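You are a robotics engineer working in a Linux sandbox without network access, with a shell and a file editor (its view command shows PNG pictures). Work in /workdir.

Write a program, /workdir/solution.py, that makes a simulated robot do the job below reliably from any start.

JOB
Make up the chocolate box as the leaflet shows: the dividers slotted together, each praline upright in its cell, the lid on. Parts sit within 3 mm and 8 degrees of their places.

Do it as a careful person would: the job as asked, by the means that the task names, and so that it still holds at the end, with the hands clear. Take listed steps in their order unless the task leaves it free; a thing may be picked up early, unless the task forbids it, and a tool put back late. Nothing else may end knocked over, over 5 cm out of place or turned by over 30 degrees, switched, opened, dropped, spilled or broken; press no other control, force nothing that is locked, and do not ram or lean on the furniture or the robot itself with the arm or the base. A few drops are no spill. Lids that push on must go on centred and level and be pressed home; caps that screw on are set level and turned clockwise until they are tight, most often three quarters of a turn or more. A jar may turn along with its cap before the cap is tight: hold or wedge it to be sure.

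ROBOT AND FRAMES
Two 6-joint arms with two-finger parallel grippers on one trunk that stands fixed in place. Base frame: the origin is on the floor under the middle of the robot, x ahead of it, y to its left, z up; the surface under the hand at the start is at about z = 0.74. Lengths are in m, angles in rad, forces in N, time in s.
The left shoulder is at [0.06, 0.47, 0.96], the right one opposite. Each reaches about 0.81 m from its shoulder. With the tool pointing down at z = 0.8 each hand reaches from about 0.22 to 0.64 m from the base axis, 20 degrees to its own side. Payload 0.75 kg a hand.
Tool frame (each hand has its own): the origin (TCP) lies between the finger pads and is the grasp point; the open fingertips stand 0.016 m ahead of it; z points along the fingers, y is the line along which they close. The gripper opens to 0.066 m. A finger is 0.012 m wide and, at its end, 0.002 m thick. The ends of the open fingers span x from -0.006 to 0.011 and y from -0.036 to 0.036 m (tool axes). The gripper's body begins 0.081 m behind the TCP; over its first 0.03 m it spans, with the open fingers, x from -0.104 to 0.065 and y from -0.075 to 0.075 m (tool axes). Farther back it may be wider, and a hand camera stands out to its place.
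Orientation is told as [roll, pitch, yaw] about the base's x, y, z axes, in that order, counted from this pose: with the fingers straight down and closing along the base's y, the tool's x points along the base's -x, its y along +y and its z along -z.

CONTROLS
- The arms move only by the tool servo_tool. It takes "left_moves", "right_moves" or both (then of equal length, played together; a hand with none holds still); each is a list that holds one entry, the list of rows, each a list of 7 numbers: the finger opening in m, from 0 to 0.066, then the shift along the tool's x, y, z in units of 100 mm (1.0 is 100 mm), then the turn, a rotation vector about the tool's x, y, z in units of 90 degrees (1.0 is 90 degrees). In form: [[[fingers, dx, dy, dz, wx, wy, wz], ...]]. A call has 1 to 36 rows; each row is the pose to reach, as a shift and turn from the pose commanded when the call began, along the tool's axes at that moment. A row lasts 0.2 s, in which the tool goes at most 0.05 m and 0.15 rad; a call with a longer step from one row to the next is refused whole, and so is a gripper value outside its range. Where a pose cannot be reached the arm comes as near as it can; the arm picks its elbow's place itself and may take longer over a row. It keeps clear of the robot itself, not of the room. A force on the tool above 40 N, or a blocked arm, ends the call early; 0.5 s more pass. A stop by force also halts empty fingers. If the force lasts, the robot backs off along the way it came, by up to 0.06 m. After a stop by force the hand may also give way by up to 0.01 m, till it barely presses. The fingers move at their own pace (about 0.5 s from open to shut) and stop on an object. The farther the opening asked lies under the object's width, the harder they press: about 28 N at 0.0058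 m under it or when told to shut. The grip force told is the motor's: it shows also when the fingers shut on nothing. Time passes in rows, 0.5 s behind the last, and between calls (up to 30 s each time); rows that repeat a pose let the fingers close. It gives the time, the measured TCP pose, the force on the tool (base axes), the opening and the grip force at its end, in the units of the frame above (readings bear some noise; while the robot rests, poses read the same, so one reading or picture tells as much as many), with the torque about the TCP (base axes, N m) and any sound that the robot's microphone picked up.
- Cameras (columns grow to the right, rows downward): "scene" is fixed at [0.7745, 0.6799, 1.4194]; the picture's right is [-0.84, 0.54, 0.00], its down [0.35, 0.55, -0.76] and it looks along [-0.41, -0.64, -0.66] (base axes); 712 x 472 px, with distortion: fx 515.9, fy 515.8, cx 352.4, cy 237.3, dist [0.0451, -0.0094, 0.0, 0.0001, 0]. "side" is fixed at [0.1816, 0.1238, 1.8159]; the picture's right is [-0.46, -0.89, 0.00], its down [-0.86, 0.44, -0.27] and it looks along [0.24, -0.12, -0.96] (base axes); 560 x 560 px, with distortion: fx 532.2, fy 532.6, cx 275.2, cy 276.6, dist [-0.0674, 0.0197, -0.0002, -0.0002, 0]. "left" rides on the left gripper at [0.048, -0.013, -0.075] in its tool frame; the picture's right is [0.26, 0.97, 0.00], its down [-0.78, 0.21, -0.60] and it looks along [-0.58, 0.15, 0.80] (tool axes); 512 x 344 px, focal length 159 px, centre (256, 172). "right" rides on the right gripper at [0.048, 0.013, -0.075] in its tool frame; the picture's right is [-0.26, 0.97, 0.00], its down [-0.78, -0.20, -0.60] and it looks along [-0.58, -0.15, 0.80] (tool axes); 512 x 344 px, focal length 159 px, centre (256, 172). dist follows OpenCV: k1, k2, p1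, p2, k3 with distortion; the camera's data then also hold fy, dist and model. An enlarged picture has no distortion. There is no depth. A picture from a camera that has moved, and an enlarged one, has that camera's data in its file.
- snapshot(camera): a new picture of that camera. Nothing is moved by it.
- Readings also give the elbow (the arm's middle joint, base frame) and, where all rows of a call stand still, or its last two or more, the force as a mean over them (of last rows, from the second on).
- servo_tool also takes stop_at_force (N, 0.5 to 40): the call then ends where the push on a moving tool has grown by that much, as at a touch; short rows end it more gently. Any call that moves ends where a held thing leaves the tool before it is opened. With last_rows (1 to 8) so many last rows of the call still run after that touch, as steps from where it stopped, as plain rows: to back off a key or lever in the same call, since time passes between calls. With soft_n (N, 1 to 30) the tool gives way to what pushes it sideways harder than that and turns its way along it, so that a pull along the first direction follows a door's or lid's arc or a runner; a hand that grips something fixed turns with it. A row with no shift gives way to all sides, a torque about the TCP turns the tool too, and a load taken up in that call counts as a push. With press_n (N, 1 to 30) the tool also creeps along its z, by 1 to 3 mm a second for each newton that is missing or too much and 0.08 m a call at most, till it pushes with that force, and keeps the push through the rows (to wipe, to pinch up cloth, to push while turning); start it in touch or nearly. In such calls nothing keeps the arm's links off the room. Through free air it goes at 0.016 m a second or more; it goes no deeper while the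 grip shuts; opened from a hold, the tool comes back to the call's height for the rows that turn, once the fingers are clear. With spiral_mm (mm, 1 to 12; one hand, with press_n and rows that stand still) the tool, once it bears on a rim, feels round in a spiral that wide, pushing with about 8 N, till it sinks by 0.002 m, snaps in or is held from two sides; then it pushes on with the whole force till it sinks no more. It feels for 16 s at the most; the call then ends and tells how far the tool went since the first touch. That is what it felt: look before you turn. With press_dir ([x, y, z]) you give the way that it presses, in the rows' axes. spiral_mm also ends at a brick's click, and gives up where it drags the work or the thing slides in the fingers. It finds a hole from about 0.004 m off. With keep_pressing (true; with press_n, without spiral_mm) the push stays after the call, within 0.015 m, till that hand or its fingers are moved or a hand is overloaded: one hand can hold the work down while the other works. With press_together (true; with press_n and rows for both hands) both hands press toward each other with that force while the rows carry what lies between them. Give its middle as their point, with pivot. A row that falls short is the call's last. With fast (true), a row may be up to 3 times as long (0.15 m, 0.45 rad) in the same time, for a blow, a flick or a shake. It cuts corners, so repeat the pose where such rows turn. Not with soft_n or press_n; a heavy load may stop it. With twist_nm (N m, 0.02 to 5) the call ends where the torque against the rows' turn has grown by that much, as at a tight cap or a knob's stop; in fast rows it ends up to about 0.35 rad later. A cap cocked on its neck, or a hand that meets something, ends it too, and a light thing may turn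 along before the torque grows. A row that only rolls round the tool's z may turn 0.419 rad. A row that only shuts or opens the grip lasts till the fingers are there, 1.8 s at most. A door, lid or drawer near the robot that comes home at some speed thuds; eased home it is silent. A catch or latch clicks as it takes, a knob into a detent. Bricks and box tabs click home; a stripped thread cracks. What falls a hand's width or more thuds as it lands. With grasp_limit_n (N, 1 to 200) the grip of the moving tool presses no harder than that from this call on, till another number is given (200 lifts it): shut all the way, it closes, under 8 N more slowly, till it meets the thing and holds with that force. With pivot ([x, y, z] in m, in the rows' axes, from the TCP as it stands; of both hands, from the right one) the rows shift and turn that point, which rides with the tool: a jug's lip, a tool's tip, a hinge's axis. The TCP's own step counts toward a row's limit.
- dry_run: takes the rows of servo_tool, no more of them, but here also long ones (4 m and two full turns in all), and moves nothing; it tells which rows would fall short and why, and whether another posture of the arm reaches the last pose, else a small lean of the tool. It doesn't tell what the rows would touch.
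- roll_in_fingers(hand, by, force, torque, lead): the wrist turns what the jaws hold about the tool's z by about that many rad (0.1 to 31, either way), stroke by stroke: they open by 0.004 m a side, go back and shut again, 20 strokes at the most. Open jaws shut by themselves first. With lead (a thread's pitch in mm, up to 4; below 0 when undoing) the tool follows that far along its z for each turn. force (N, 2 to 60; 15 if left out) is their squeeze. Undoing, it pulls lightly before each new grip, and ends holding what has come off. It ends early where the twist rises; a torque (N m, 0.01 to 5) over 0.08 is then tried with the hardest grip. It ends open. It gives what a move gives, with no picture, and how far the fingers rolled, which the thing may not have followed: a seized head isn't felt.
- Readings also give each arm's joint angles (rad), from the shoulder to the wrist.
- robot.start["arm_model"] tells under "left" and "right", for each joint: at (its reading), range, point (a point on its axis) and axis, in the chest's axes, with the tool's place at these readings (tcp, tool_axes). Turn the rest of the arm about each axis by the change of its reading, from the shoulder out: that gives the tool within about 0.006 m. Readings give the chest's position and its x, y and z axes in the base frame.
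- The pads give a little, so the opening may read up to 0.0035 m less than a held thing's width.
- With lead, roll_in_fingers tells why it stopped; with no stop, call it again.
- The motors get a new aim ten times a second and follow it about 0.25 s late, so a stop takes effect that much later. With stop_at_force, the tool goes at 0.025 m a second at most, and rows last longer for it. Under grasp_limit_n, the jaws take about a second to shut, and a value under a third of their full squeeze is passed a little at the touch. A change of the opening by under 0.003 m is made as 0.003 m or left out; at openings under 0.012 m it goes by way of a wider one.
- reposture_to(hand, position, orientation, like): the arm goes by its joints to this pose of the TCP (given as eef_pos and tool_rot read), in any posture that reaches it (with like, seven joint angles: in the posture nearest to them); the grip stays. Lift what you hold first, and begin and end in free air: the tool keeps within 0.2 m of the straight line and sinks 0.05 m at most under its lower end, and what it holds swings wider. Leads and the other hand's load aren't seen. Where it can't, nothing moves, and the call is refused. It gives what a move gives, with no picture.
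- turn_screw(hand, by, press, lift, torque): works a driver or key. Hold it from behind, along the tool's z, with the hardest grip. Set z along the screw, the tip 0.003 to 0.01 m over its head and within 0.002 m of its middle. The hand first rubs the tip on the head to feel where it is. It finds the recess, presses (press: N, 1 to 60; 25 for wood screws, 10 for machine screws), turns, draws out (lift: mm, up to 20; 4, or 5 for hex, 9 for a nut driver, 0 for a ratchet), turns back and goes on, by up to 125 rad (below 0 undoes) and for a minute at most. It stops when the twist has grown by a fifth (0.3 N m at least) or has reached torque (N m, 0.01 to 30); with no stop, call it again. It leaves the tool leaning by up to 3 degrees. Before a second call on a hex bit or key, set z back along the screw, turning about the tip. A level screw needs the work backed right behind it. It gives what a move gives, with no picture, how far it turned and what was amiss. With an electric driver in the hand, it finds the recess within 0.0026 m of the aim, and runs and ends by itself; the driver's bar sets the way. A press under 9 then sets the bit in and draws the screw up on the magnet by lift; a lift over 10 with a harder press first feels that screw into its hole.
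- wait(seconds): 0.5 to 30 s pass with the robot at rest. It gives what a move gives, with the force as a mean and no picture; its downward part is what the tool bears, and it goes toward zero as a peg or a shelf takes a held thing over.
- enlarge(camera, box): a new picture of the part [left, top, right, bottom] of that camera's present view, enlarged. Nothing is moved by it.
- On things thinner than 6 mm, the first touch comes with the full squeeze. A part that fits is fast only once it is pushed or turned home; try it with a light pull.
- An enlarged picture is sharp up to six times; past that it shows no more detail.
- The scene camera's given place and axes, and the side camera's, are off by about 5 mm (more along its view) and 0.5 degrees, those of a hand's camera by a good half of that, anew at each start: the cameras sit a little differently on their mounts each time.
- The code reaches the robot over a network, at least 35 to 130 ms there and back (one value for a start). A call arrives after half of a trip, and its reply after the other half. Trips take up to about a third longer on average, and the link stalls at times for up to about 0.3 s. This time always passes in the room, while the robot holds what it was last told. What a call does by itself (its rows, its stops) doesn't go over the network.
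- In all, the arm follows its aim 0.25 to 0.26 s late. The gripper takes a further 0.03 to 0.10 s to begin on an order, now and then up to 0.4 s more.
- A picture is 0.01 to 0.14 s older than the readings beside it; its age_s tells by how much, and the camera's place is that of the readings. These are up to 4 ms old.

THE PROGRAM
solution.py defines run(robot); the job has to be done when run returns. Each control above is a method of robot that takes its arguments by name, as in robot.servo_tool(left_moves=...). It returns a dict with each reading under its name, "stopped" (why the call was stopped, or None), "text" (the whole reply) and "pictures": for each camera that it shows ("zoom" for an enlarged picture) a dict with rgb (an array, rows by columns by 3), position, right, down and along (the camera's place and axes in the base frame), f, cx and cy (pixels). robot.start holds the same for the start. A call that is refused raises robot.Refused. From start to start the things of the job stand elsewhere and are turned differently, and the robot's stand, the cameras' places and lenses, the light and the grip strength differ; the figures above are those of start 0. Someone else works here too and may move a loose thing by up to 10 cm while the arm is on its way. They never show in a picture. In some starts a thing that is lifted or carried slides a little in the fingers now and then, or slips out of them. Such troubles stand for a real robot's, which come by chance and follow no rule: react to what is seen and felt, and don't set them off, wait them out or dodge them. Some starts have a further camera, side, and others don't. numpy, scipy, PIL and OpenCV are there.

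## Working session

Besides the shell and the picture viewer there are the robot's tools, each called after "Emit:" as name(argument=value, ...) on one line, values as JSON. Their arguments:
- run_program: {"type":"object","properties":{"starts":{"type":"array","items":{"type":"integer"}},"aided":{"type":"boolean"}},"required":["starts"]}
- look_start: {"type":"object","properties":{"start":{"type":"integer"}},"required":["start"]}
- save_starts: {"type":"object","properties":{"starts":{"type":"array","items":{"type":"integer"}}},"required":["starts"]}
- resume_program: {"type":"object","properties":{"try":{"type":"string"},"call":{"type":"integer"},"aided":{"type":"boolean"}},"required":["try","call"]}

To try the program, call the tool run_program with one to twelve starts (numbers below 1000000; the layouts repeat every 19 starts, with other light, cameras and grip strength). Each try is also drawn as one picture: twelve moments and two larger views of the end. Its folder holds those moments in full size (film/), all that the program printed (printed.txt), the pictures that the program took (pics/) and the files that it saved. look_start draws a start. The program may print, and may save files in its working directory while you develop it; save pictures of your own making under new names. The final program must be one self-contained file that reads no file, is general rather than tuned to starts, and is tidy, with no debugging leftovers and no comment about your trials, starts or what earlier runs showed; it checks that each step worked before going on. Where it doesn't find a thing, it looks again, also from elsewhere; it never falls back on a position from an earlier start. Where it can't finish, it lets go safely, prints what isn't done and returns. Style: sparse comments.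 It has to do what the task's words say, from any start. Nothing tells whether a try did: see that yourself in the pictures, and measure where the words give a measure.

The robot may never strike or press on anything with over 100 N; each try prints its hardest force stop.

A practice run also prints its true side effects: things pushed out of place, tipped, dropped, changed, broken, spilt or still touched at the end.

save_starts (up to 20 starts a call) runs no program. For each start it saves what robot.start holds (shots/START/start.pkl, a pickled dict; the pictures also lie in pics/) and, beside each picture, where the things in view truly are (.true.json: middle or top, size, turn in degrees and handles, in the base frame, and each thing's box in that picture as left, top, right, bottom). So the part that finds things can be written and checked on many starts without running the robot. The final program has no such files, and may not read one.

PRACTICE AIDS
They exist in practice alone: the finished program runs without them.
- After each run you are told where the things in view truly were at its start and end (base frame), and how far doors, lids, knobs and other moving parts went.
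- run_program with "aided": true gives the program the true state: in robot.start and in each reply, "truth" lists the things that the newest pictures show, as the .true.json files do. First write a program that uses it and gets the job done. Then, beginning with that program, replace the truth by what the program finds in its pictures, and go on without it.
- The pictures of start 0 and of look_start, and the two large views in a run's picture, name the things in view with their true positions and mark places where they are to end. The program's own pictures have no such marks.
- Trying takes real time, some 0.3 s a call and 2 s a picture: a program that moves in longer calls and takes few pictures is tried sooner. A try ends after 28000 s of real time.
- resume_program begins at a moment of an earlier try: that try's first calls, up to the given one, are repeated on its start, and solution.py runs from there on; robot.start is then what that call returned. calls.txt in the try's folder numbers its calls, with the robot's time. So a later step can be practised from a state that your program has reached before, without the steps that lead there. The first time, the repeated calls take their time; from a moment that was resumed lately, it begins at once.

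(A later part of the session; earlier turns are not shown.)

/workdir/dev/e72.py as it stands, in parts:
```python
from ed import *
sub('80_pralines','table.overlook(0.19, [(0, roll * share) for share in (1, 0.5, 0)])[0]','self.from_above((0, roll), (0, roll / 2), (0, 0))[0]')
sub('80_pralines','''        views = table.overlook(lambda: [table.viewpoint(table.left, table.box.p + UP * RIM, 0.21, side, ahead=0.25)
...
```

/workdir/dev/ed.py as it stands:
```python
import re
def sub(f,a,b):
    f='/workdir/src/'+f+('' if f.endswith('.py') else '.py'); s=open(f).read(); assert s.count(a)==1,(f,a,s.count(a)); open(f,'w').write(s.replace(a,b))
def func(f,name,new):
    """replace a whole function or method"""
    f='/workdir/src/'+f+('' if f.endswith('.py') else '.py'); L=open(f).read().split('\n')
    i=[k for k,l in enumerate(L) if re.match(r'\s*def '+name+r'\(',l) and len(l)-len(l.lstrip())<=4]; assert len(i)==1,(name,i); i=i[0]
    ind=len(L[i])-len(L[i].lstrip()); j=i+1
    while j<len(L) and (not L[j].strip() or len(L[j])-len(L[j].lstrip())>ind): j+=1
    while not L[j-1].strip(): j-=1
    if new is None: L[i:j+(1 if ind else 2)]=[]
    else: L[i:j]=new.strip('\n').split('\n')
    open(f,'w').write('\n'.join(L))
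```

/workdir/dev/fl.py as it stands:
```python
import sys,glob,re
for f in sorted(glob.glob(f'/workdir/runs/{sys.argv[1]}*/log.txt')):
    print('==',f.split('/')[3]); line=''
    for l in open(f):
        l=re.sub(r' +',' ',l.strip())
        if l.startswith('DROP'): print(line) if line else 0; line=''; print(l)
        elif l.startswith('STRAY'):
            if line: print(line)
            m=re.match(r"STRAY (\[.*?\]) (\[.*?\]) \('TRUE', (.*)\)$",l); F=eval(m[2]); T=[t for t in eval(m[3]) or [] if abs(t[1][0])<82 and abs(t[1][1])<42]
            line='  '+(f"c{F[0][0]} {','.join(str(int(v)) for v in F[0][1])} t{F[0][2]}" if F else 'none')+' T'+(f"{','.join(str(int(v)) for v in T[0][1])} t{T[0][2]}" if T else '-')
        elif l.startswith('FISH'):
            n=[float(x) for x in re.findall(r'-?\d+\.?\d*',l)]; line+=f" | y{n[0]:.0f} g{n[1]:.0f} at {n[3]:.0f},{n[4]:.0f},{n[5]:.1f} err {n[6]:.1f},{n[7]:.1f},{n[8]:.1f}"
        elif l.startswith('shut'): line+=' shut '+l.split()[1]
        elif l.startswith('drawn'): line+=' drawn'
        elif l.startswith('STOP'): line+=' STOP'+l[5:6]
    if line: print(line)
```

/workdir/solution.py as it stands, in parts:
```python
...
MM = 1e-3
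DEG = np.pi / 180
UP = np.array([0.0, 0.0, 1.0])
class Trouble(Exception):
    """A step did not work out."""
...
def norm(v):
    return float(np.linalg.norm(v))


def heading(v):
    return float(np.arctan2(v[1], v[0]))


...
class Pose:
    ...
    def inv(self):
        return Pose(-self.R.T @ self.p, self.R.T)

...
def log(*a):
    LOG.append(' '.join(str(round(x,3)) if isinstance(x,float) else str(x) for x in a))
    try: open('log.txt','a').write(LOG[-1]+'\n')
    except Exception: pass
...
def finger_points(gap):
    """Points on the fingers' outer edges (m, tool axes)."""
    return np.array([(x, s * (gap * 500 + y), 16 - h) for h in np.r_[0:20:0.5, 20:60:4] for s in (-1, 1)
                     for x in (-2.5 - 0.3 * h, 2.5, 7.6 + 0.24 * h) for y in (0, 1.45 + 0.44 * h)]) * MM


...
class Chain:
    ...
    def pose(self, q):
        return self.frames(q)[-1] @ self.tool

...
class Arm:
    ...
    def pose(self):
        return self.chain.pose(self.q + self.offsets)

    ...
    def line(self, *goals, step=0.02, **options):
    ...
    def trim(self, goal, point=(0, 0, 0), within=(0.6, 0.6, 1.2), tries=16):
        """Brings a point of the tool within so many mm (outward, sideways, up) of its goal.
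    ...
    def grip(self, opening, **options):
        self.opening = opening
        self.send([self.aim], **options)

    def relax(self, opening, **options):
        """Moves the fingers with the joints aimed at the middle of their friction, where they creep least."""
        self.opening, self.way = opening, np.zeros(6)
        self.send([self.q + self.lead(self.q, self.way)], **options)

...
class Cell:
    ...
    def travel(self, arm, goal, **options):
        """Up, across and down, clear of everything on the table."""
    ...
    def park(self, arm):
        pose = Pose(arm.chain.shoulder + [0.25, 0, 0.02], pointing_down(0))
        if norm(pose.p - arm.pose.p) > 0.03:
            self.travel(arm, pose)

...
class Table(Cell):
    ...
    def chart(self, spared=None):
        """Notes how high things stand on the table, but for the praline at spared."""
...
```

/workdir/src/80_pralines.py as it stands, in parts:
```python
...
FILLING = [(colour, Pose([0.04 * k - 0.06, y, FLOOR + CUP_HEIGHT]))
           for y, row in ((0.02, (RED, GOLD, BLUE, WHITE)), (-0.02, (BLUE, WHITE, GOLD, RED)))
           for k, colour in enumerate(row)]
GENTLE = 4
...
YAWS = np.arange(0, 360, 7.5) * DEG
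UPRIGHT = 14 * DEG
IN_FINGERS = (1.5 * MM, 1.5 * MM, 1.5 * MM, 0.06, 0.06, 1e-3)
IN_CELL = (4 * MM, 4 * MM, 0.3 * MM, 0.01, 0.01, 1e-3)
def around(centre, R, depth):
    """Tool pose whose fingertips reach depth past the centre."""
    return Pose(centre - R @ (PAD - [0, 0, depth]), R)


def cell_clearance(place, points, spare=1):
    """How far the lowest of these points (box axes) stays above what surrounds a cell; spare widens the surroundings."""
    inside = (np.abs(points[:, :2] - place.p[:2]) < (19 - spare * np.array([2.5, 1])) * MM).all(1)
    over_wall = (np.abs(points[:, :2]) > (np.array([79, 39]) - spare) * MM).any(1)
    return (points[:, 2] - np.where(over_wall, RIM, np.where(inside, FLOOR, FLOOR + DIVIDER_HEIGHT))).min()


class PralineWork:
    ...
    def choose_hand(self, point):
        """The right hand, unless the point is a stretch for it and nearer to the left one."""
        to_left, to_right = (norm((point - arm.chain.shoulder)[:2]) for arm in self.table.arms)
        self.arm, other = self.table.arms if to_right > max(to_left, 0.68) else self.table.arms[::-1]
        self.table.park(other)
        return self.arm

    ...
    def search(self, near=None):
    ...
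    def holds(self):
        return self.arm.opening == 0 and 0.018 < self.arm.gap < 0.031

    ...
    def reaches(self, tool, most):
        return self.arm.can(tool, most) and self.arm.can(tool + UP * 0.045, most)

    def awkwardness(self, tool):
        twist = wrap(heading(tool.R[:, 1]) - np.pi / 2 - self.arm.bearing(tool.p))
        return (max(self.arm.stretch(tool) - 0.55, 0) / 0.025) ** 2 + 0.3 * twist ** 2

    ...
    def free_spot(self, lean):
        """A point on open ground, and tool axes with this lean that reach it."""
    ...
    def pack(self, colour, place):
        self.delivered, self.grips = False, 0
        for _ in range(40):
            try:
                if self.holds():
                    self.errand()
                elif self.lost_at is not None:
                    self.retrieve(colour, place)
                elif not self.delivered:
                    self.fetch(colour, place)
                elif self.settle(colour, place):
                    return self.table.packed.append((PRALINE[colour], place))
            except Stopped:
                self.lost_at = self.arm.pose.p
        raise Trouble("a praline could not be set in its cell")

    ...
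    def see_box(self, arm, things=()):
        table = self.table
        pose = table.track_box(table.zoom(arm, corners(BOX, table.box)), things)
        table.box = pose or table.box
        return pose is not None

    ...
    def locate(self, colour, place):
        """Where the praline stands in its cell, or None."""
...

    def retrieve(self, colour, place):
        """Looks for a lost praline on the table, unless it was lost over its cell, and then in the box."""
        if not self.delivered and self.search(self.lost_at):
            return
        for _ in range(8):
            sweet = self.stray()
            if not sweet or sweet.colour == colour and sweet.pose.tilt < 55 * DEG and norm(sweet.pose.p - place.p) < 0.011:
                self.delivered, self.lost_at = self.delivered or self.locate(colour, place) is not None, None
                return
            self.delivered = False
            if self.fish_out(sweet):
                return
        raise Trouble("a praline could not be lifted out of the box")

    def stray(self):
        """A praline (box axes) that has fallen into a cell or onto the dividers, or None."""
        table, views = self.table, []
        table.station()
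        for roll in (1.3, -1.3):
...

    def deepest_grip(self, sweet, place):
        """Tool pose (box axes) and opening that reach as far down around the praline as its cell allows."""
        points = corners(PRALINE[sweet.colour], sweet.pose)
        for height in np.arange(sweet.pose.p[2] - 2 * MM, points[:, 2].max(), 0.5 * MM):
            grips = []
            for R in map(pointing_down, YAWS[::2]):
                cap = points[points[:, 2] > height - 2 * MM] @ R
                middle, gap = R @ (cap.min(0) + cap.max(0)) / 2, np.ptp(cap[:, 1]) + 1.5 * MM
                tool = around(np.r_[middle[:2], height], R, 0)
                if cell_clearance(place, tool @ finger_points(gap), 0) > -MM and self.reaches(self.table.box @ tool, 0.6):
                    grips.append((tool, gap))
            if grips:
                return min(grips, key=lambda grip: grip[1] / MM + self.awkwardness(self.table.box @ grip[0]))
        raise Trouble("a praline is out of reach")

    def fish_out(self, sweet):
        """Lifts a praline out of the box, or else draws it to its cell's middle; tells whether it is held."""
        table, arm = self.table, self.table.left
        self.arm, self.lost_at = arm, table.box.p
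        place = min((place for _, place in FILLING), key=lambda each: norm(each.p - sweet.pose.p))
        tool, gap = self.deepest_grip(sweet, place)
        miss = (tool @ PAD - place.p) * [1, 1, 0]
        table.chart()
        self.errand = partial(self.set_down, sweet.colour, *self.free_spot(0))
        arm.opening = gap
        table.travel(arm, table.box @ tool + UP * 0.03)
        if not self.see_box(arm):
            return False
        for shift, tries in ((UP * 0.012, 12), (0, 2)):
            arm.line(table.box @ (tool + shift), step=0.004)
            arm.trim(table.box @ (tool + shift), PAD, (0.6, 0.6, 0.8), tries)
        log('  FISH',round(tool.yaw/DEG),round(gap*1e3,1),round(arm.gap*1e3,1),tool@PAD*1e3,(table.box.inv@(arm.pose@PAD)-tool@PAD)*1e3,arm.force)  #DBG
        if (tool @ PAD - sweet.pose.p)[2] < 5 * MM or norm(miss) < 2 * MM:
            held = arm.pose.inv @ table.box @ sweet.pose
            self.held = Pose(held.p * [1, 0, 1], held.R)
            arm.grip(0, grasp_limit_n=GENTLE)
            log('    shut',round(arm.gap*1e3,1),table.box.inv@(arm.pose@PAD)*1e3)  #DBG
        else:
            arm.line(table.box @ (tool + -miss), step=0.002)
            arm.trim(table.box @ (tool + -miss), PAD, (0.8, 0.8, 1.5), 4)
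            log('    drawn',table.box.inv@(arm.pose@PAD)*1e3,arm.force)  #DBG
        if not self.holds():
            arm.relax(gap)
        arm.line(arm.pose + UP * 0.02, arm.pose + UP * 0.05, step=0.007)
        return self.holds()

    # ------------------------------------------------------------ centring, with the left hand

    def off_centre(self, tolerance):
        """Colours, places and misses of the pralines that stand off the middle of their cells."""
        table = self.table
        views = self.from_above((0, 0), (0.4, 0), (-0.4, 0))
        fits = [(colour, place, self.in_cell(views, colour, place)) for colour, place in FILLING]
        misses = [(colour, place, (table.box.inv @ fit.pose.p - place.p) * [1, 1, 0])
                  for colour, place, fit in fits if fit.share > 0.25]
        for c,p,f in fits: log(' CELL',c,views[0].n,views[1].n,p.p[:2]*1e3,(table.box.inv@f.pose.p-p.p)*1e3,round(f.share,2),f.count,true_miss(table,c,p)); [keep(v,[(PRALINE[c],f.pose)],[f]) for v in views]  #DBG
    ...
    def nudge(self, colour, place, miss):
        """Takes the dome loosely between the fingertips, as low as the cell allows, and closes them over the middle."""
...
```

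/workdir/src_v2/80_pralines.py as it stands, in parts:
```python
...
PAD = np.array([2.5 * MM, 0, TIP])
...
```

```bash
cd /workdir; python3 dev/fl.py 048 | cut -c1-200; cat src/60_cell.py
```

```text
== 048_start205
DROP 0 1 [-33. -16. 14.] False
  c1 -11,-19,14 t175 T-11,-20,13 t180 | y180 g22 at -12,-18,17.3 err 0.7,-3.8,4.9 shut 20.3
  c1 -9,-17,14 t177 T-9,-18,13 t180 | y180 g23 at -9,-17,16.7 err 0.8,-0.9,2.0 shut 23.2
DROP 1 4 [ 65. -24. 14.] False
  c4 66,-26,15 t30 T66,-25,13 t0 | y180 g18 at 67,-27,25.0 err 0.4,0.9,-0.5 drawn
  c4 67,-25,15 t35 T66,-25,13 t0 | y-135 g14 at 68,-26,25.2 err 1.9,-0.0,5.5 drawn
  c4 67,-25,15 t36 T65,-25,13 t0 | y-120 g13 at 68,-26,25.3 err 0.3,0.3,-0.4 drawn
  c4 65,-25,15 t35 T64,-25,13 t0 | y-165 g18 at 66,-25,24.8 err 0.6,0.7,0.1 drawn
  c4 66,-25,15 t36 T64,-25,13 t0 | y-165 g19 at 66,-25,24.8 err -0.3,0.9,-0.5 drawn
  c4 65,-25,15 t35 T64,-25,13 t0 | y-165 g20 at 66,-24,24.3 err 0.8,1.0,-0.4 drawn
  c4 65,-25,15 t36 T65,-25,13 t0 | y-165 g19 at 66,-25,24.9 err 0.7,0.3,-0.1 drawn
  c4 65,-24,15 t36 T64,-24,13 t0 | y180 g22 at 67,-25,23.8 err -0.3,0.8,-0.1 drawn
== 048_start206
DROP 0 3 [18. 18. 14.] True
  c3 17,19,15 t22 T16,18,14 t0 STOPr
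DROP 2 2 [ 29. -28. 14.] False
  c2 28,-15,17 t83 T27,-16,16 t83 | y180 g23 at 28,-16,18.5 err 0.0,-0.0,0.3 shut 19.6
DROP 3 3 [ 63. -21. 14.] False
  c3 65,-22,14 t5 T65,-22,14 t0 | y180 g22 at 65,-21,18.5 err 0.3,0.6,0.1 shut 17.6
  c3 64,-21,16 t4 T64,-21,14 t0 | y180 g24 at 64,-21,19.4 err 0.2,0.4,-0.5 shut 0.0
  c3 66,-18,16 t5 T66,-18,14 t0 | y180 g26 at 66,-17,18.8 err 0.3,0.1,0.7 shut 19.9 STOPl
  c3 66,-18,15 t6 T67,-18,14 t0 | y180 g26 at 67,-19,16.6 err -0.5,1.9,1.5 shut 22.7 STOPl
  c3 67,-18,14 t8 T67,-18,14 t0 | y180 g22 at 67,-18,18.1 err -0.1,0.5,0.4 shut 18.2 STOPl
  c3 66,-18,15 t3 T66,-18,14 t0 | y180 g24 at 66,-18,18.4 err -0.2,-0.4,0.7 shut 18.8 STOPl
  c3 67,-18,16 t11 T66,-18,14 t0 | y180 g26 at 66,-17,19.0 err 0.3,0.6,0.2 shut 19.3 STOPl
  c3 66,-17,16 t3 T66,-17,14 t0 | y180 g24 at 66,-17,18.1 err -0.2,-0.1,0.3 shut 21.6 STOPl
  c3 67,-17,14 t2 T66,-17,14 t0 | y180 g24 at 66,-18,16.4 err 0.4,0.8,1.8 shut 20.7 STOPl
  c3 67,-18,15 t8 T66,-18,14 t0 | y180 g26 at 67,-19,17.5 err 0.1,0.5,0.6 shut 23.8
== 048_start207
DROP 0 1 [19. 11. 14.] False
  c1 19,26,15 t129 T18,26,15 t127 | y-90 g28 at 19,26,18.1 err -1.1,1.3,0.7 shut 22.7
DROP 1 4 [-26. -13. 14.] False
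  c4 -25,-14,18 t25 T-24,-14,17 t28 | y-90 g26 at -25,-13,23.0 err 0.9,0.6,1.1 drawn
  c4 -24,-13,15 t13 T-23,-13,13 t0 | y-90 g25 at -24,-13,20.1 err 0.9,-0.6,3.5 drawn
  c4 -24,-14,15 t13 T-24,-14,13 t0 | y-90 g25 at -24,-13,19.6 err 1.9,0.4,4.0 drawn
  c4 -25,-14,14 t25 T-24,-14,13 t0 | y105 g19 at -25,-14,21.9 err 1.2,0.2,2.5 drawn
  c4 -25,-14,14 t23 T-23,-14,13 t0 | y120 g20 at -25,-14,21.6 err 0.1,-0.1,2.1 drawn
  c4 -24,-14,15 t11 T-24,-14,13 t0 | y-90 g25 at -24,-14,20.1 err 1.5,-0.6,3.6 drawn
  c4 -24,-14,14 t12 T-24,-14,13 t0 | y-90 g25 at -24,-14,19.9 err 1.8,-0.1,3.9 drawn
  c4 -24,-14,14 t13 T-24,-14,13 t0 | y-90 g25 at -24,-14,19.4 err 1.1,0.2,4.5 drawn
== 048_start208
DROP 0 4 [-19. -12. 14.] True
  c3 -16,-23,17 t176 T-17,-25,15 t131 | y120 g23 at -16,-23,20.1 err 1.3,-1.6,4.0 shut 19.4 STOPl
  c4 -14,-24,16 t169 T-14,-25,15 t131 | y180 g22 at -13,-22,20.7 err 0.4,-1.6,2.3 drawn
  c3 -16,-19,16 t174 T-16,-20,15 t130 | y180 g26 at -16,-19,17.2 err 0.2,0.4,0.8 shut 23.3 STOPl
  c4 -16,-20,15 t129 T-17,-19,15 t130 | y180 g26 at -16,-20,19.4 err 1.0,0.2,-0.3 shut 20.6 STOPl
  c4 -16,-19,15 t129 T-16,-18,15 t130 | y180 g27 at -16,-19,17.8 err -0.2,0.2,-0.6 shut 20.9 STOPl
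  c4 -15,-19,15 t129 T-15,-18,15 t130 | y180 g26 at -15,-20,18.4 err 0.3,0.6,0.3 shut 20.9 STOPl
  c3 -15,-18,15 t169 T-16,-19,15 t131 | y180 g26 at -15,-19,17.8 err 0.6,-0.8,-0.0 shut 21.8 STOPl
  c4 -16,-20,15 t129 T-16,-19,15 t130 | y180 g25 at -15,-21,19.5 err 0.4,0.1,-0.6 shut 20.6 STOPl
  c3 -15,-20,16 t169 T-16,-21,15 t131 | y150 g23 at -15,-20,19.0 err 0.4,-0.4,0.7 shut 21.4 STOPl
  c4 -21,-17,15 t130 T-21,-18,15 t131 | y90 g28 at -21,-17,17.6 err 0.5,-0.2,0.6 shut 24.2
DROP 1 3 [31. 14. 14.] False
  c3 12,16,16 t175 T10,16,14 t138 | y180 g24 at 12,17,18.7 err 0.3,-0.5,0.6 shut 22.8
DROP 2 1 [-54. 11. 14.] False
  c1 -55,14,13 t15 T-55,14,13 t0 STOPr STOPr STOPr STOPr
DROP 3 3 [ 11. -33. 14.] False
  c3 26,-24,16 t95 T26,-24,16 t94 | y90 g26 at 24,-26,20.9 err 2.4,-0.8,3.1 shut 19.4 STOPl
  c3 20,-22,16 t76 T21,-23,16 t76 | y90 g26 at 19,-22,14.6 err 4.1,-1.2,9.6 shut 18.7
  c3 20,-22,16 t82 T21,-23,16 t81 | y90 g25 at 20,-22,14.0 err 4.6,-1.1,10.4 shut 17.8
  c3 23,-22,16 t94 T24,-22,15 t94 | y90 g22 at 23,-22,18.1 err 0.3,-0.4,0.0 shut 21.4 STOPl
  c3 17,-22,17 t76 T-54,14,13 t0 | y90 g26 at 17,-22,19.9 err 3.1,-0.7,5.1 shut 16.6
  c3 18,-22,16 t76 T-54,14,13 t0 | y90 g26 at 17,-22,18.9 err -1.0,-0.1,0.4 shut 23.5 STOPl
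  c3 16,-22,16 t95 T-54,14,13 t0 | y90 g24 at 17,-22,17.3 err -0.2,-0.5,0.2 shut 22.8
== 048_start209
DROP 0 2 [60. 9. 14.] False
  c2 57,15,16 t91 T57,16,16 t83 | y-90 g26 at 57,14,20.2 err -0.2,1.0,1.1 shut 19.2 STOPl
  c2 59,18,16 t91 T59,17,16 t91 | y180 g22 at 59,17,14.7 err -1.6,-0.4,0.6 shut 19.4
DROP 2 1 [-14. 17. 14.] False
  c1 -16,20,13 t5 T-17,19,13 t0 | y180 g24 at -16,20,16.1 err 0.5,0.7,0.7 shut 23.0 STOPl
  c1 -17,19,14 t17 T-17,19,13 t0 | y180 g25 at -17,19,17.0 err -0.5,0.2,0.1 shut 22.8 STOPl
  c1 -18,19,13 t3 T-18,19,13 t0 | y180 g24 at -18,19,15.1 err 0.8,0.6,1.8 shut 24.2 STOPl
  c1 -17,19,13 t3 T-18,19,13 t0 | y180 g24 at -17,19,15.5 err 0.3,0.1,1.1 shut 23.5 STOPl
  c1 -18,19,13 t3 T-19,19,13 t0 | y180 g25 at -19,19,15.2 err 0.8,-0.2,0.4 shut 24.5
DROP 3 4 [ 7. -25. 14.] False
  c4 7,-27,36 t13 T7,-26,34 t4 | y180 g27 at 7,-27,33.7 err -0.5,0.2,-0.6 shut 24.5
== 048_start211
DROP 0 4 [56. 25. 14.] False
  c4 55,27,15 t31 T55,25,13 t0
DROP 1 2 [ 16. -16. 14.] False
  c2 18,-15,16 t3 T18,-16,13 t0
DROP 2 3 [64. 13. 14.] False
  c3 53,11,37 t5 T53,11,35 t1 | y-120 g28 at 53,11,35.1 err -0.9,1.1,0.6 shut 23.8
DROP 3 2 [71. 15. 14.] False
  c2 62,9,31 t79 T62,9,30 t78 | y-75 g25 at 62,10,29.2 err 0.1,0.1,-0.7 shut 19.7
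== 048_start213
DROP 0 2 [-15. -25. 14.] False
  c2 -15,-24,13 t3 T-15,-24,13 t0 | y90 g24 at -15,-24,21.8 err 0.6,-0.2,2.4 drawn
  c2 -16,-24,13 t2 T-16,-24,13 t0 | y120 g23 at -16,-24,21.9 err 0.5,-0.6,2.0 drawn
  c2 -16,-24,13 t4 T-16,-23,13 t0 | y90 g25 at -16,-24,21.3 err 1.7,-0.4,3.2 drawn
  c2 -16,-24,13 t11 T-17,-23,13 t0 | y90 g25 at -16,-23,21.5 err 2.2,-0.1,2.9 drawn
  c2 -16,-23,13 t2 T-15,-24,13 t0 | y120 g24 at -16,-23,21.2 err 1.8,0.2,3.0 drawn
  c2 -16,-23,14 t13 T-16,-23,13 t0 | y90 g25 at -16,-22,21.5 err 1.6,0.3,2.9 drawn
  c2 -16,-24,13 t12 T-17,-23,13 t0 | y90 g25 at -16,-23,21.5 err 1.8,-0.2,2.8 drawn
  c2 -16,-23,13 t3 T-16,-23,13 t0 | y90 g25 at -16,-23,20.8 err 1.9,-0.2,3.4 drawn
== 048_start214
DROP 0 3 [19. 18. 14.] False
  c3 18,19,15 t28 T18,17,14 t0 | y180 g24 at 18,18,14.5 err 0.8,-0.3,-0.0 shut 23.8
DROP 1 2 [-68. -33. 14.] False
  c2 -68,-27,36 t63 T-67,-27,35 t59 | y-75 g28 at -67,-28,34.1 err 0.1,0.0,0.4 shut 24.5
DROP 2 1 [14. 21. 14.] False
  c1 13,22,14 t9 T14,22,13 t0 | y180 g22 at 13,22,20.2 err 0.1,1.1,0.4 drawn
  c1 14,21,14 t22 T14,22,13 t0 | y180 g24 at 15,21,20.0 err -0.6,0.1,-0.4 drawn
  c1 14,21,14 t23 T14,22,13 t0 | y180 g24 at 15,21,19.6 err 0.5,0.9,0.6 drawn
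  c1 14,21,13 t25 T13,21,13 t0 | y180 g24 at 15,21,20.0 err 0.0,0.9,0.4 drawn
  c1 13,21,14 t19 T14,21,13 t0 | y180 g24 at 14,21,19.1 err 0.1,0.1,0.4 drawn
  c1 14,21,14 t22 T13,21,13 t0 | y180 g24 at 15,21,19.7 err -0.3,-0.2,-1.2 drawn
  c1 13,21,14 t8 T13,21,13 t0 | y180 g24 at 13,21,19.0 err 0.8,0.2,-0.1 shut 0.0
  c1 14,25,14 t3 T14,25,13 t0 | y-75 g19 at 15,27,23.0 err -0.6,0.2,1.0 drawn
# ---------------------------------------------------------------- the robot at its table

HIGH = 0.87
CALIBRATION_VIEWS = [(0, 0, 0, 0.27), (0.5, 0, 0.8, 0.2), (0.5, 0.25, -1.0, 0.28), (0, 0.1, -1.5, 0.25),
                     (-0.5, 0, -0.8, 0.2), (-0.5, 0.25, 1.0, 0.28), (0, 0.1, 1.5, 0.2), (0, 0.35, 0, 0.22)]
SURVEY_POINTS = [(0.3, 0.52), (0.5, 0.52), (0.54, 0.28), (0.4, 0.36), (0.26, 0.33), (0.27, 0.17), (0.34, 0.04), (0.52, 0.05)]


def lowest(pose):
    return min((pose @ hull)[:, 2].min() for hull in HAND_HULLS + finger_hulls(WIDE))


def corners(shape, pose):
    return pose @ np.vstack([part.corners for part in shape])


def level(pose, z):
    return flat(*pose.p[:2], z, pose.yaw)


def turned_like(pose, model):
    """The one of a symmetric thing's two poses that lies nearer to the model's."""
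    return pose if pose.R[:, 0] @ model.R[:, 0] >= 0 else pose @ flat(0, 0, 0, np.pi)


class Cell:
    def __init__(self, robot):
        self.robot = robot
        self.left, self.right = self.arms = [Arm(robot, side) for side in ("left", "right")]
        self.fixed_cameras = [name for name in ("scene", "side") if name in robot.start["pictures"]]
        self.box = None

    def view_of(self, picture, arm=None):
        view = View(picture)
        if arm:
            view.rgb *= arm.balance
            view.q = arm.chain.joints(view.pose @ arm.given_mount.inv, arm.q)
            view.q = arm.q if view.q is None else view.q
            view.pose = arm.chain.pose(view.q + arm.offsets) @ arm.mount
        self.mask(view, arm)
        PICS.append(dict(picture,rgb=cv2.imencode('.png',picture['rgb'],[16,6])[1],pose=(view.pose.p,view.pose.R),hidden=cv2.imencode('.png',view.hidden)[1],tag=(getattr(self,'tag',''),arm and arm.side),arms=[(a.pose.p,a.pose.R,a.gap) for a in self.arms])); view.n=len(PICS)-1  #DBG
        return view

    def mask(self, view, arm):
        view.hidden[:] = 0
        for each in self.arms:
            hulls = [view.pose @ arm.mount.inv @ hull for hull in finger_hulls(arm.gap)] if each is arm else each.hulls()
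            for hull in hulls:
                if view.depth(hull).min() > (-1 if each is arm else 0):
                    view.paint(view.hidden, hull)

    def look(self, arm):
        return self.view_of(self.robot.snapshot(camera=arm.side)["pictures"][arm.side], arm)

    def look_fixed(self):
        return [self.view_of(self.robot.snapshot(camera=name)["pictures"][name]) for name in self.fixed_cameras]

    def zoom(self, arm, points, margin=8 * MM):
        lens = arm.lens
        lens.pose = arm.camera
        depth = np.maximum(lens.depth(points), 0.04)[:, None]
        pixels, spare = lens.project(points), margin * lens.f / depth
        low, high = np.clip((pixels - spare).min(0), 0, lens.size), np.clip((pixels + spare).max(0), 0, lens.size)
        half = lens.size / 2 * np.clip(((high - low) / lens.size).max(), 1 / 6, 1)
        middle = np.clip((low + high) / 2, half, lens.size - half)
        box = [int(round(v)) for v in (*(middle - half), *(middle + half))]
        return self.view_of(self.robot.enlarge(camera=arm.side, box=box)["pictures"]["zoom"], arm)

    def viewpoint(self, arm, target, distance, side=0.0, slant=0.0, roll=0.0, ahead=0.15):
        """A pose from which the hand's camera sees the target; more slanted and farther off as the reach demands."""
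        for far in distance * np.array([1, 1.25, 1.55, 1.9]):
            spot, poses = arm.mount.p + far * np.array([-np.sin(ahead), 0, np.cos(ahead)]), []
            for lean in np.arange(0, 1.2, 0.05):
                R = about_z(arm.bearing(target) + side) @ turn([0, -lean, 0]) @ pointing_down(roll)
                pose = Pose(target - R @ spot, R)
                if len(poses) <= round(slant / 0.05) and lowest(pose) > TABLE + 0.065 and arm.can(pose, 0.57):
                    poses.append(pose)
            if poses:
                return poses[-1]
        return None

    def travel(self, arm, goal, **options):
        """Up, across and down, clear of everything on the table."""
        reach = 0.015 if min(lowest(goal), lowest(arm.pose)) < TABLE + 0.055 else 0.1
        if norm((goal.p - arm.pose.p)[:2]) < reach and norm(turn_of(goal.R @ arm.pose.R.T)) < 0.15:
            return arm.line(goal, **options)
        self.rise(arm)
        arm.swing(goal + UP * max(0, HIGH - 0.05 - lowest(goal)))
        if lowest(goal) < HIGH - 0.05:
            arm.line(goal, **options)

    def visit(self, arm, pose):
        """Goes to a viewpoint, if there is one; tells whether the hand got there."""
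        try:
            return pose is not None and not self.travel(arm, pose)
        except Stopped:
            return False

    def rise(self, arm):
        missing = HIGH - 0.05 - lowest(arm.pose)
        if missing > 5 * MM:
            arm.line(arm.pose + UP * missing)

    def park(self, arm):
        pose = Pose(arm.chain.shoulder + [0.25, 0, 0.02], pointing_down(0))
        if norm(pose.p - arm.pose.p) > 0.03:
            self.travel(arm, pose)

    def calibrate(self):
        """Finds the box, and from several views of it the joints' offsets and the cameras' mounts."""
        for arm in self.arms:
            self.park(arm)
        candidates = box_candidates(self.look_fixed())
        for _ in range(7):
            for arm in self.arms:
                arm.offsets, arm.mount = np.zeros(6), arm.given_mount
            candidates = candidates or box_candidates(self.survey())
            if candidates:
                self.box, sightings = candidates.pop(0), []
                # The last round shows that the box has not been moved meanwhile.
                rounds = (self.left, 8, 5), (self.right, 8, 5), (self.left, 2, 1)
                if all(self.calibrate_arm(arm, sightings, views) >= needed for arm, views, needed in rounds):
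                    return
                candidates = box_candidates(self.look_fixed()) if len(sightings) > 2 else candidates
        raise Trouble("the box is not found")

    def calibrate_arm(self, arm, sightings, count):
        """Adds sightings of the box; tells how many of them agree with the rest."""
        tips, before, misfit = [], len(sightings), np.zeros(0)
        for number, (side, slant, roll, distance) in enumerate(CALIBRATION_VIEWS[:count]):
            if not self.visit(arm, self.viewpoint(arm, self.box.p + UP * RIM / 2, distance, side, slant, roll)):
                continue
            if count > 2 and len(tips) < 3:
                tips.append(self.zoom(arm, corners(fingertips(arm.gap), arm.pose + arm.pose.R[:, 2] * 0.008), 0))
                self.find_fingertips(arm, tips)
            view = self.look(arm)
            guesses = [self.box] if len(sightings) > before else box_candidates([view])
            fits = [Fit([view], BOX, turned_like(guess, self.box), [RED], FREE, (20, 12, 6, 3), 4 * MM)
                    for guess in guesses if norm(guess.p - self.box.p) < 0.13]
            fit = max(fits, key=lambda f: f.share, default=None)
            log('cal',arm.side,number,view.n,fit and (fit.pose,round(fit.share,2)))  #DBG
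            if fit and fit.share > 0.5:
                view = self.zoom(arm, corners(BOX, fit.pose))
                fit = Fit([view], BOX, fit.pose, [RED], FREE, (4, 2, 1))
                log('   ',view.n,fit.pose,round(fit.share,2),fit.count)  #DBG
                if fit.share > 0.7 and fit.count > 150:
                    spread = np.linalg.inv(fit.info + 1e-3 * np.eye(6)) + np.diag([0.4 * MM] * 3 + [0.08 * DEG] * 3) ** 2
                    sightings.append((arm, view.q, view.pose.inv @ fit.pose, np.linalg.cholesky(np.linalg.inv(spread)).T))
                    misfit = self.adjust(sightings)
                    log('    misfit',misfit.round(1))  #DBG
            if number >= 2 and len(sightings) == before or (misfit > 8).any():
                break
        self.park(arm)
        return 0 if (misfit > 8).any() else (misfit[before:] < 3).sum()

    def find_fingertips(self, arm, views):
        tip = np.array(cuboid((-14, 18), (-8, 12), (3, 24))) * MM + [0, arm.gap / 2, 0]
        for view in views:
            view.pose = arm.given_mount
            view.hidden[:] = 1
            for s in (-1, 1):
                view.paint(view.hidden, tip * [1, s, 1], 0)
        fit = Fit(views, fingertips(arm.gap), Pose(), [DARK], [4 * MM] * 3 + [1e-4] * 3, (5, 3, 1.5, 1), 0.7 * MM)
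        log('tips',fit.pose,round(fit.share,2))  #DBG
        arm.mount_guess = (fit.pose.inv @ arm.given_mount, 0.4 * MM) if fit.share > 0.6 else (arm.given_mount, 3 * MM)

    def adjust(self, sightings):
        arms = [arm for arm in self.arms if any(s[0] is arm for s in sightings)]
        scale = np.concatenate([[3 * DEG] * 6 + [arm.mount_guess[1]] * 3 + [0.3 * DEG] * 3 for arm in arms]
                               + [[0.1, 0.1, 0.5]])
        guess = self.box

        def misses(x):
            values = x * scale
            for arm, own in zip(arms, values[:-3].reshape(-1, 12)):
                arm.offsets, arm.mount = own[:6], moved(own[6:]) @ arm.mount_guess[0]
            self.box = flat(*(guess.p[:2] + values[-3:-1]), TABLE, guess.yaw + values[-1])
            return np.concatenate([weight @ ((arm.chain.pose(q + arm.offsets) @ arm.mount @ seen).inv @ self.box).vector
                                   for arm, q, seen, weight in sightings] + [x])

        x = least_squares(misses, np.zeros(len(scale)), loss="soft_l1", f_scale=2, diff_step=None, ftol=1e-4).x
        return np.sqrt((misses(x)[:-len(x)].reshape(-1, 6) ** 2).mean(1))

    def survey(self, arms=None):
        views = []
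        for arm in arms or self.arms:
            for x, y in SURVEY_POINTS:
                if self.visit(arm, self.viewpoint(arm, np.array([x, y * arm.outward, TABLE]), 0.3)):
                    views.append(self.look(arm))
            self.park(arm)
        return views
```

```bash
cd /workdir; cp -r src src_v13; cd dev; cat > e_fish.py <<'EOF'
from ed import *
F='80_pralines'
func(F,'deepest_grip',None)
func(F,'retrieve','''
    def retrieve(self, colour, place):
        """Looks for a lost praline on the table, unless it was lost over its cell, and then in the box."""
        if not self.delivered and self.search(self.lost_at):
            return None
        for _ in range(8):
            sweet = self.stray()
            if not sweet or sweet.colour == colour and sweet.pose.tilt < LYING and norm(sweet.pose.p - place.p) < 0.011:
                self.choose_hand(self.table.box.p)
                self.delivered, self.lost_at = self.delivered or self.locate(colour, place) is not None, None
                return None
            self.arm, self.delivered, self.lost_at = self.table.left, False, self.table.box.p
            with suppress(Stopped):
                self.fish_out(sweet)
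            if self.holds():
                return self.table.park(self.table.right)
        raise Trouble("a praline could not be lifted out of the box")
''')
func(F,'fish_out','''
    def fish_out(self, sweet):
        """Lifts a praline out of the box; where the fingers don't fit round it, it is only nudged to where they do."""
        table, arm = self.table, self.arm
        place = min((place for _, place in FILLING), key=lambda each: norm(each.p - sweet.pose.p))
        first = last = sweet.pose.p - UP * 2 * MM
        gap, yaws = 0.029, YAWS[::2]
        if sweet.pose.p[2] < 22 * MM:
            miss, to_wall = sweet.pose.p - place.p, np.sign(place.p) * (np.abs(place.p) > [0.04, 0, 1])
            across = min(np.eye(3)[:2], key=lambda axis: abs(axis @ miss) + 2 * MM * abs(axis @ to_wall))
            if abs(across @ miss) > 2.5 * MM and sweet.pose.tilt < LYING:
                log('  FISH nudge',miss*across*1e3)  #DBG
                return self.nudge(sweet.colour, place, miss * across)
            first = place.p + miss * [1, 1, 0] + UP * 6 * MM
            last = first - (miss + to_wall * MM) * across - UP * 7 * MM
            gap, yaws = 0.0265, heading(across) + np.array([-90, 90]) * DEG

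        def cost(R):
            tool = around(last, R, 0)
            rub = max(0, -cell_clearance(place, tool @ finger_points(gap), 0))
            return not self.reaches(table.box @ tool, 0.6), rub / MM + self.awkwardness(table.box @ tool)

        R = min(map(pointing_down, yaws), key=cost)
        table.chart()
        self.errand = partial(self.set_down, sweet.colour, *self.free_spot(0))
        arm.opening = gap
        table.travel(arm, table.box @ around(first, R, -0.03))
        if not self.see_box(arm):
            return None
        for point, tries in ((first + UP * 0.012, 12), (first, 3), (last, 2)):
            arm.line(table.box @ around(point, R, 0), step=0.003)
            arm.trim(table.box @ around(point, R, 0), PAD, (0.6, 0.6, 0.8), tries)
        log('  FISH',round(heading(-R[:,0])/DEG),round(gap*1e3,1),round(arm.gap*1e3,1),last*1e3,(table.box.inv@(arm.pose@PAD)-last)*1e3,arm.force)  #DBG
        held = arm.pose.inv @ table.box @ sweet.pose
        self.held = Pose(held.p * [1, 0, 1], held.R)
        arm.grip(0, grasp_limit_n=GENTLE)
        log('    shut',round(arm.gap*1e3,1),table.box.inv@(arm.pose@PAD)*1e3)  #DBG
        if not self.holds():
            arm.relax(gap)
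        return arm.line(arm.pose + UP * 0.02, arm.pose + UP * 0.05, step=0.007)
''')
sub(F,'UPRIGHT = 14 * DEG\n','UPRIGHT, LYING = 14 * DEG, 55 * DEG\n')
EOF
python3 e_fish.py; sed -i "s/        elif l.startswith('FISH'):/        elif l.startswith('FISH nudge'): line+=' | '+l[5:]\n        elif l.startswith('FISH'):/" fl.py; cd ..; python3 build.py dev dev/x22.py; python3 - <<'EOF'
import importlib.util,sys
sys.argv=['x']
spec=importlib.util.spec_from_file_location('s','/workdir/solution.py'); m=importlib.util.module_from_spec(spec); spec.loader.exec_module(m); print('ok')
EOF
grep -n "def reaches" -A3 src/80_pralines.py
```

```text
2450 lines
ok
152:    def reaches(self, tool, most):
153-        return self.arm.can(tool, most) and self.arm.can(tool + UP * 0.045, most)
154-
155-    def awkwardness(self, tool):
```

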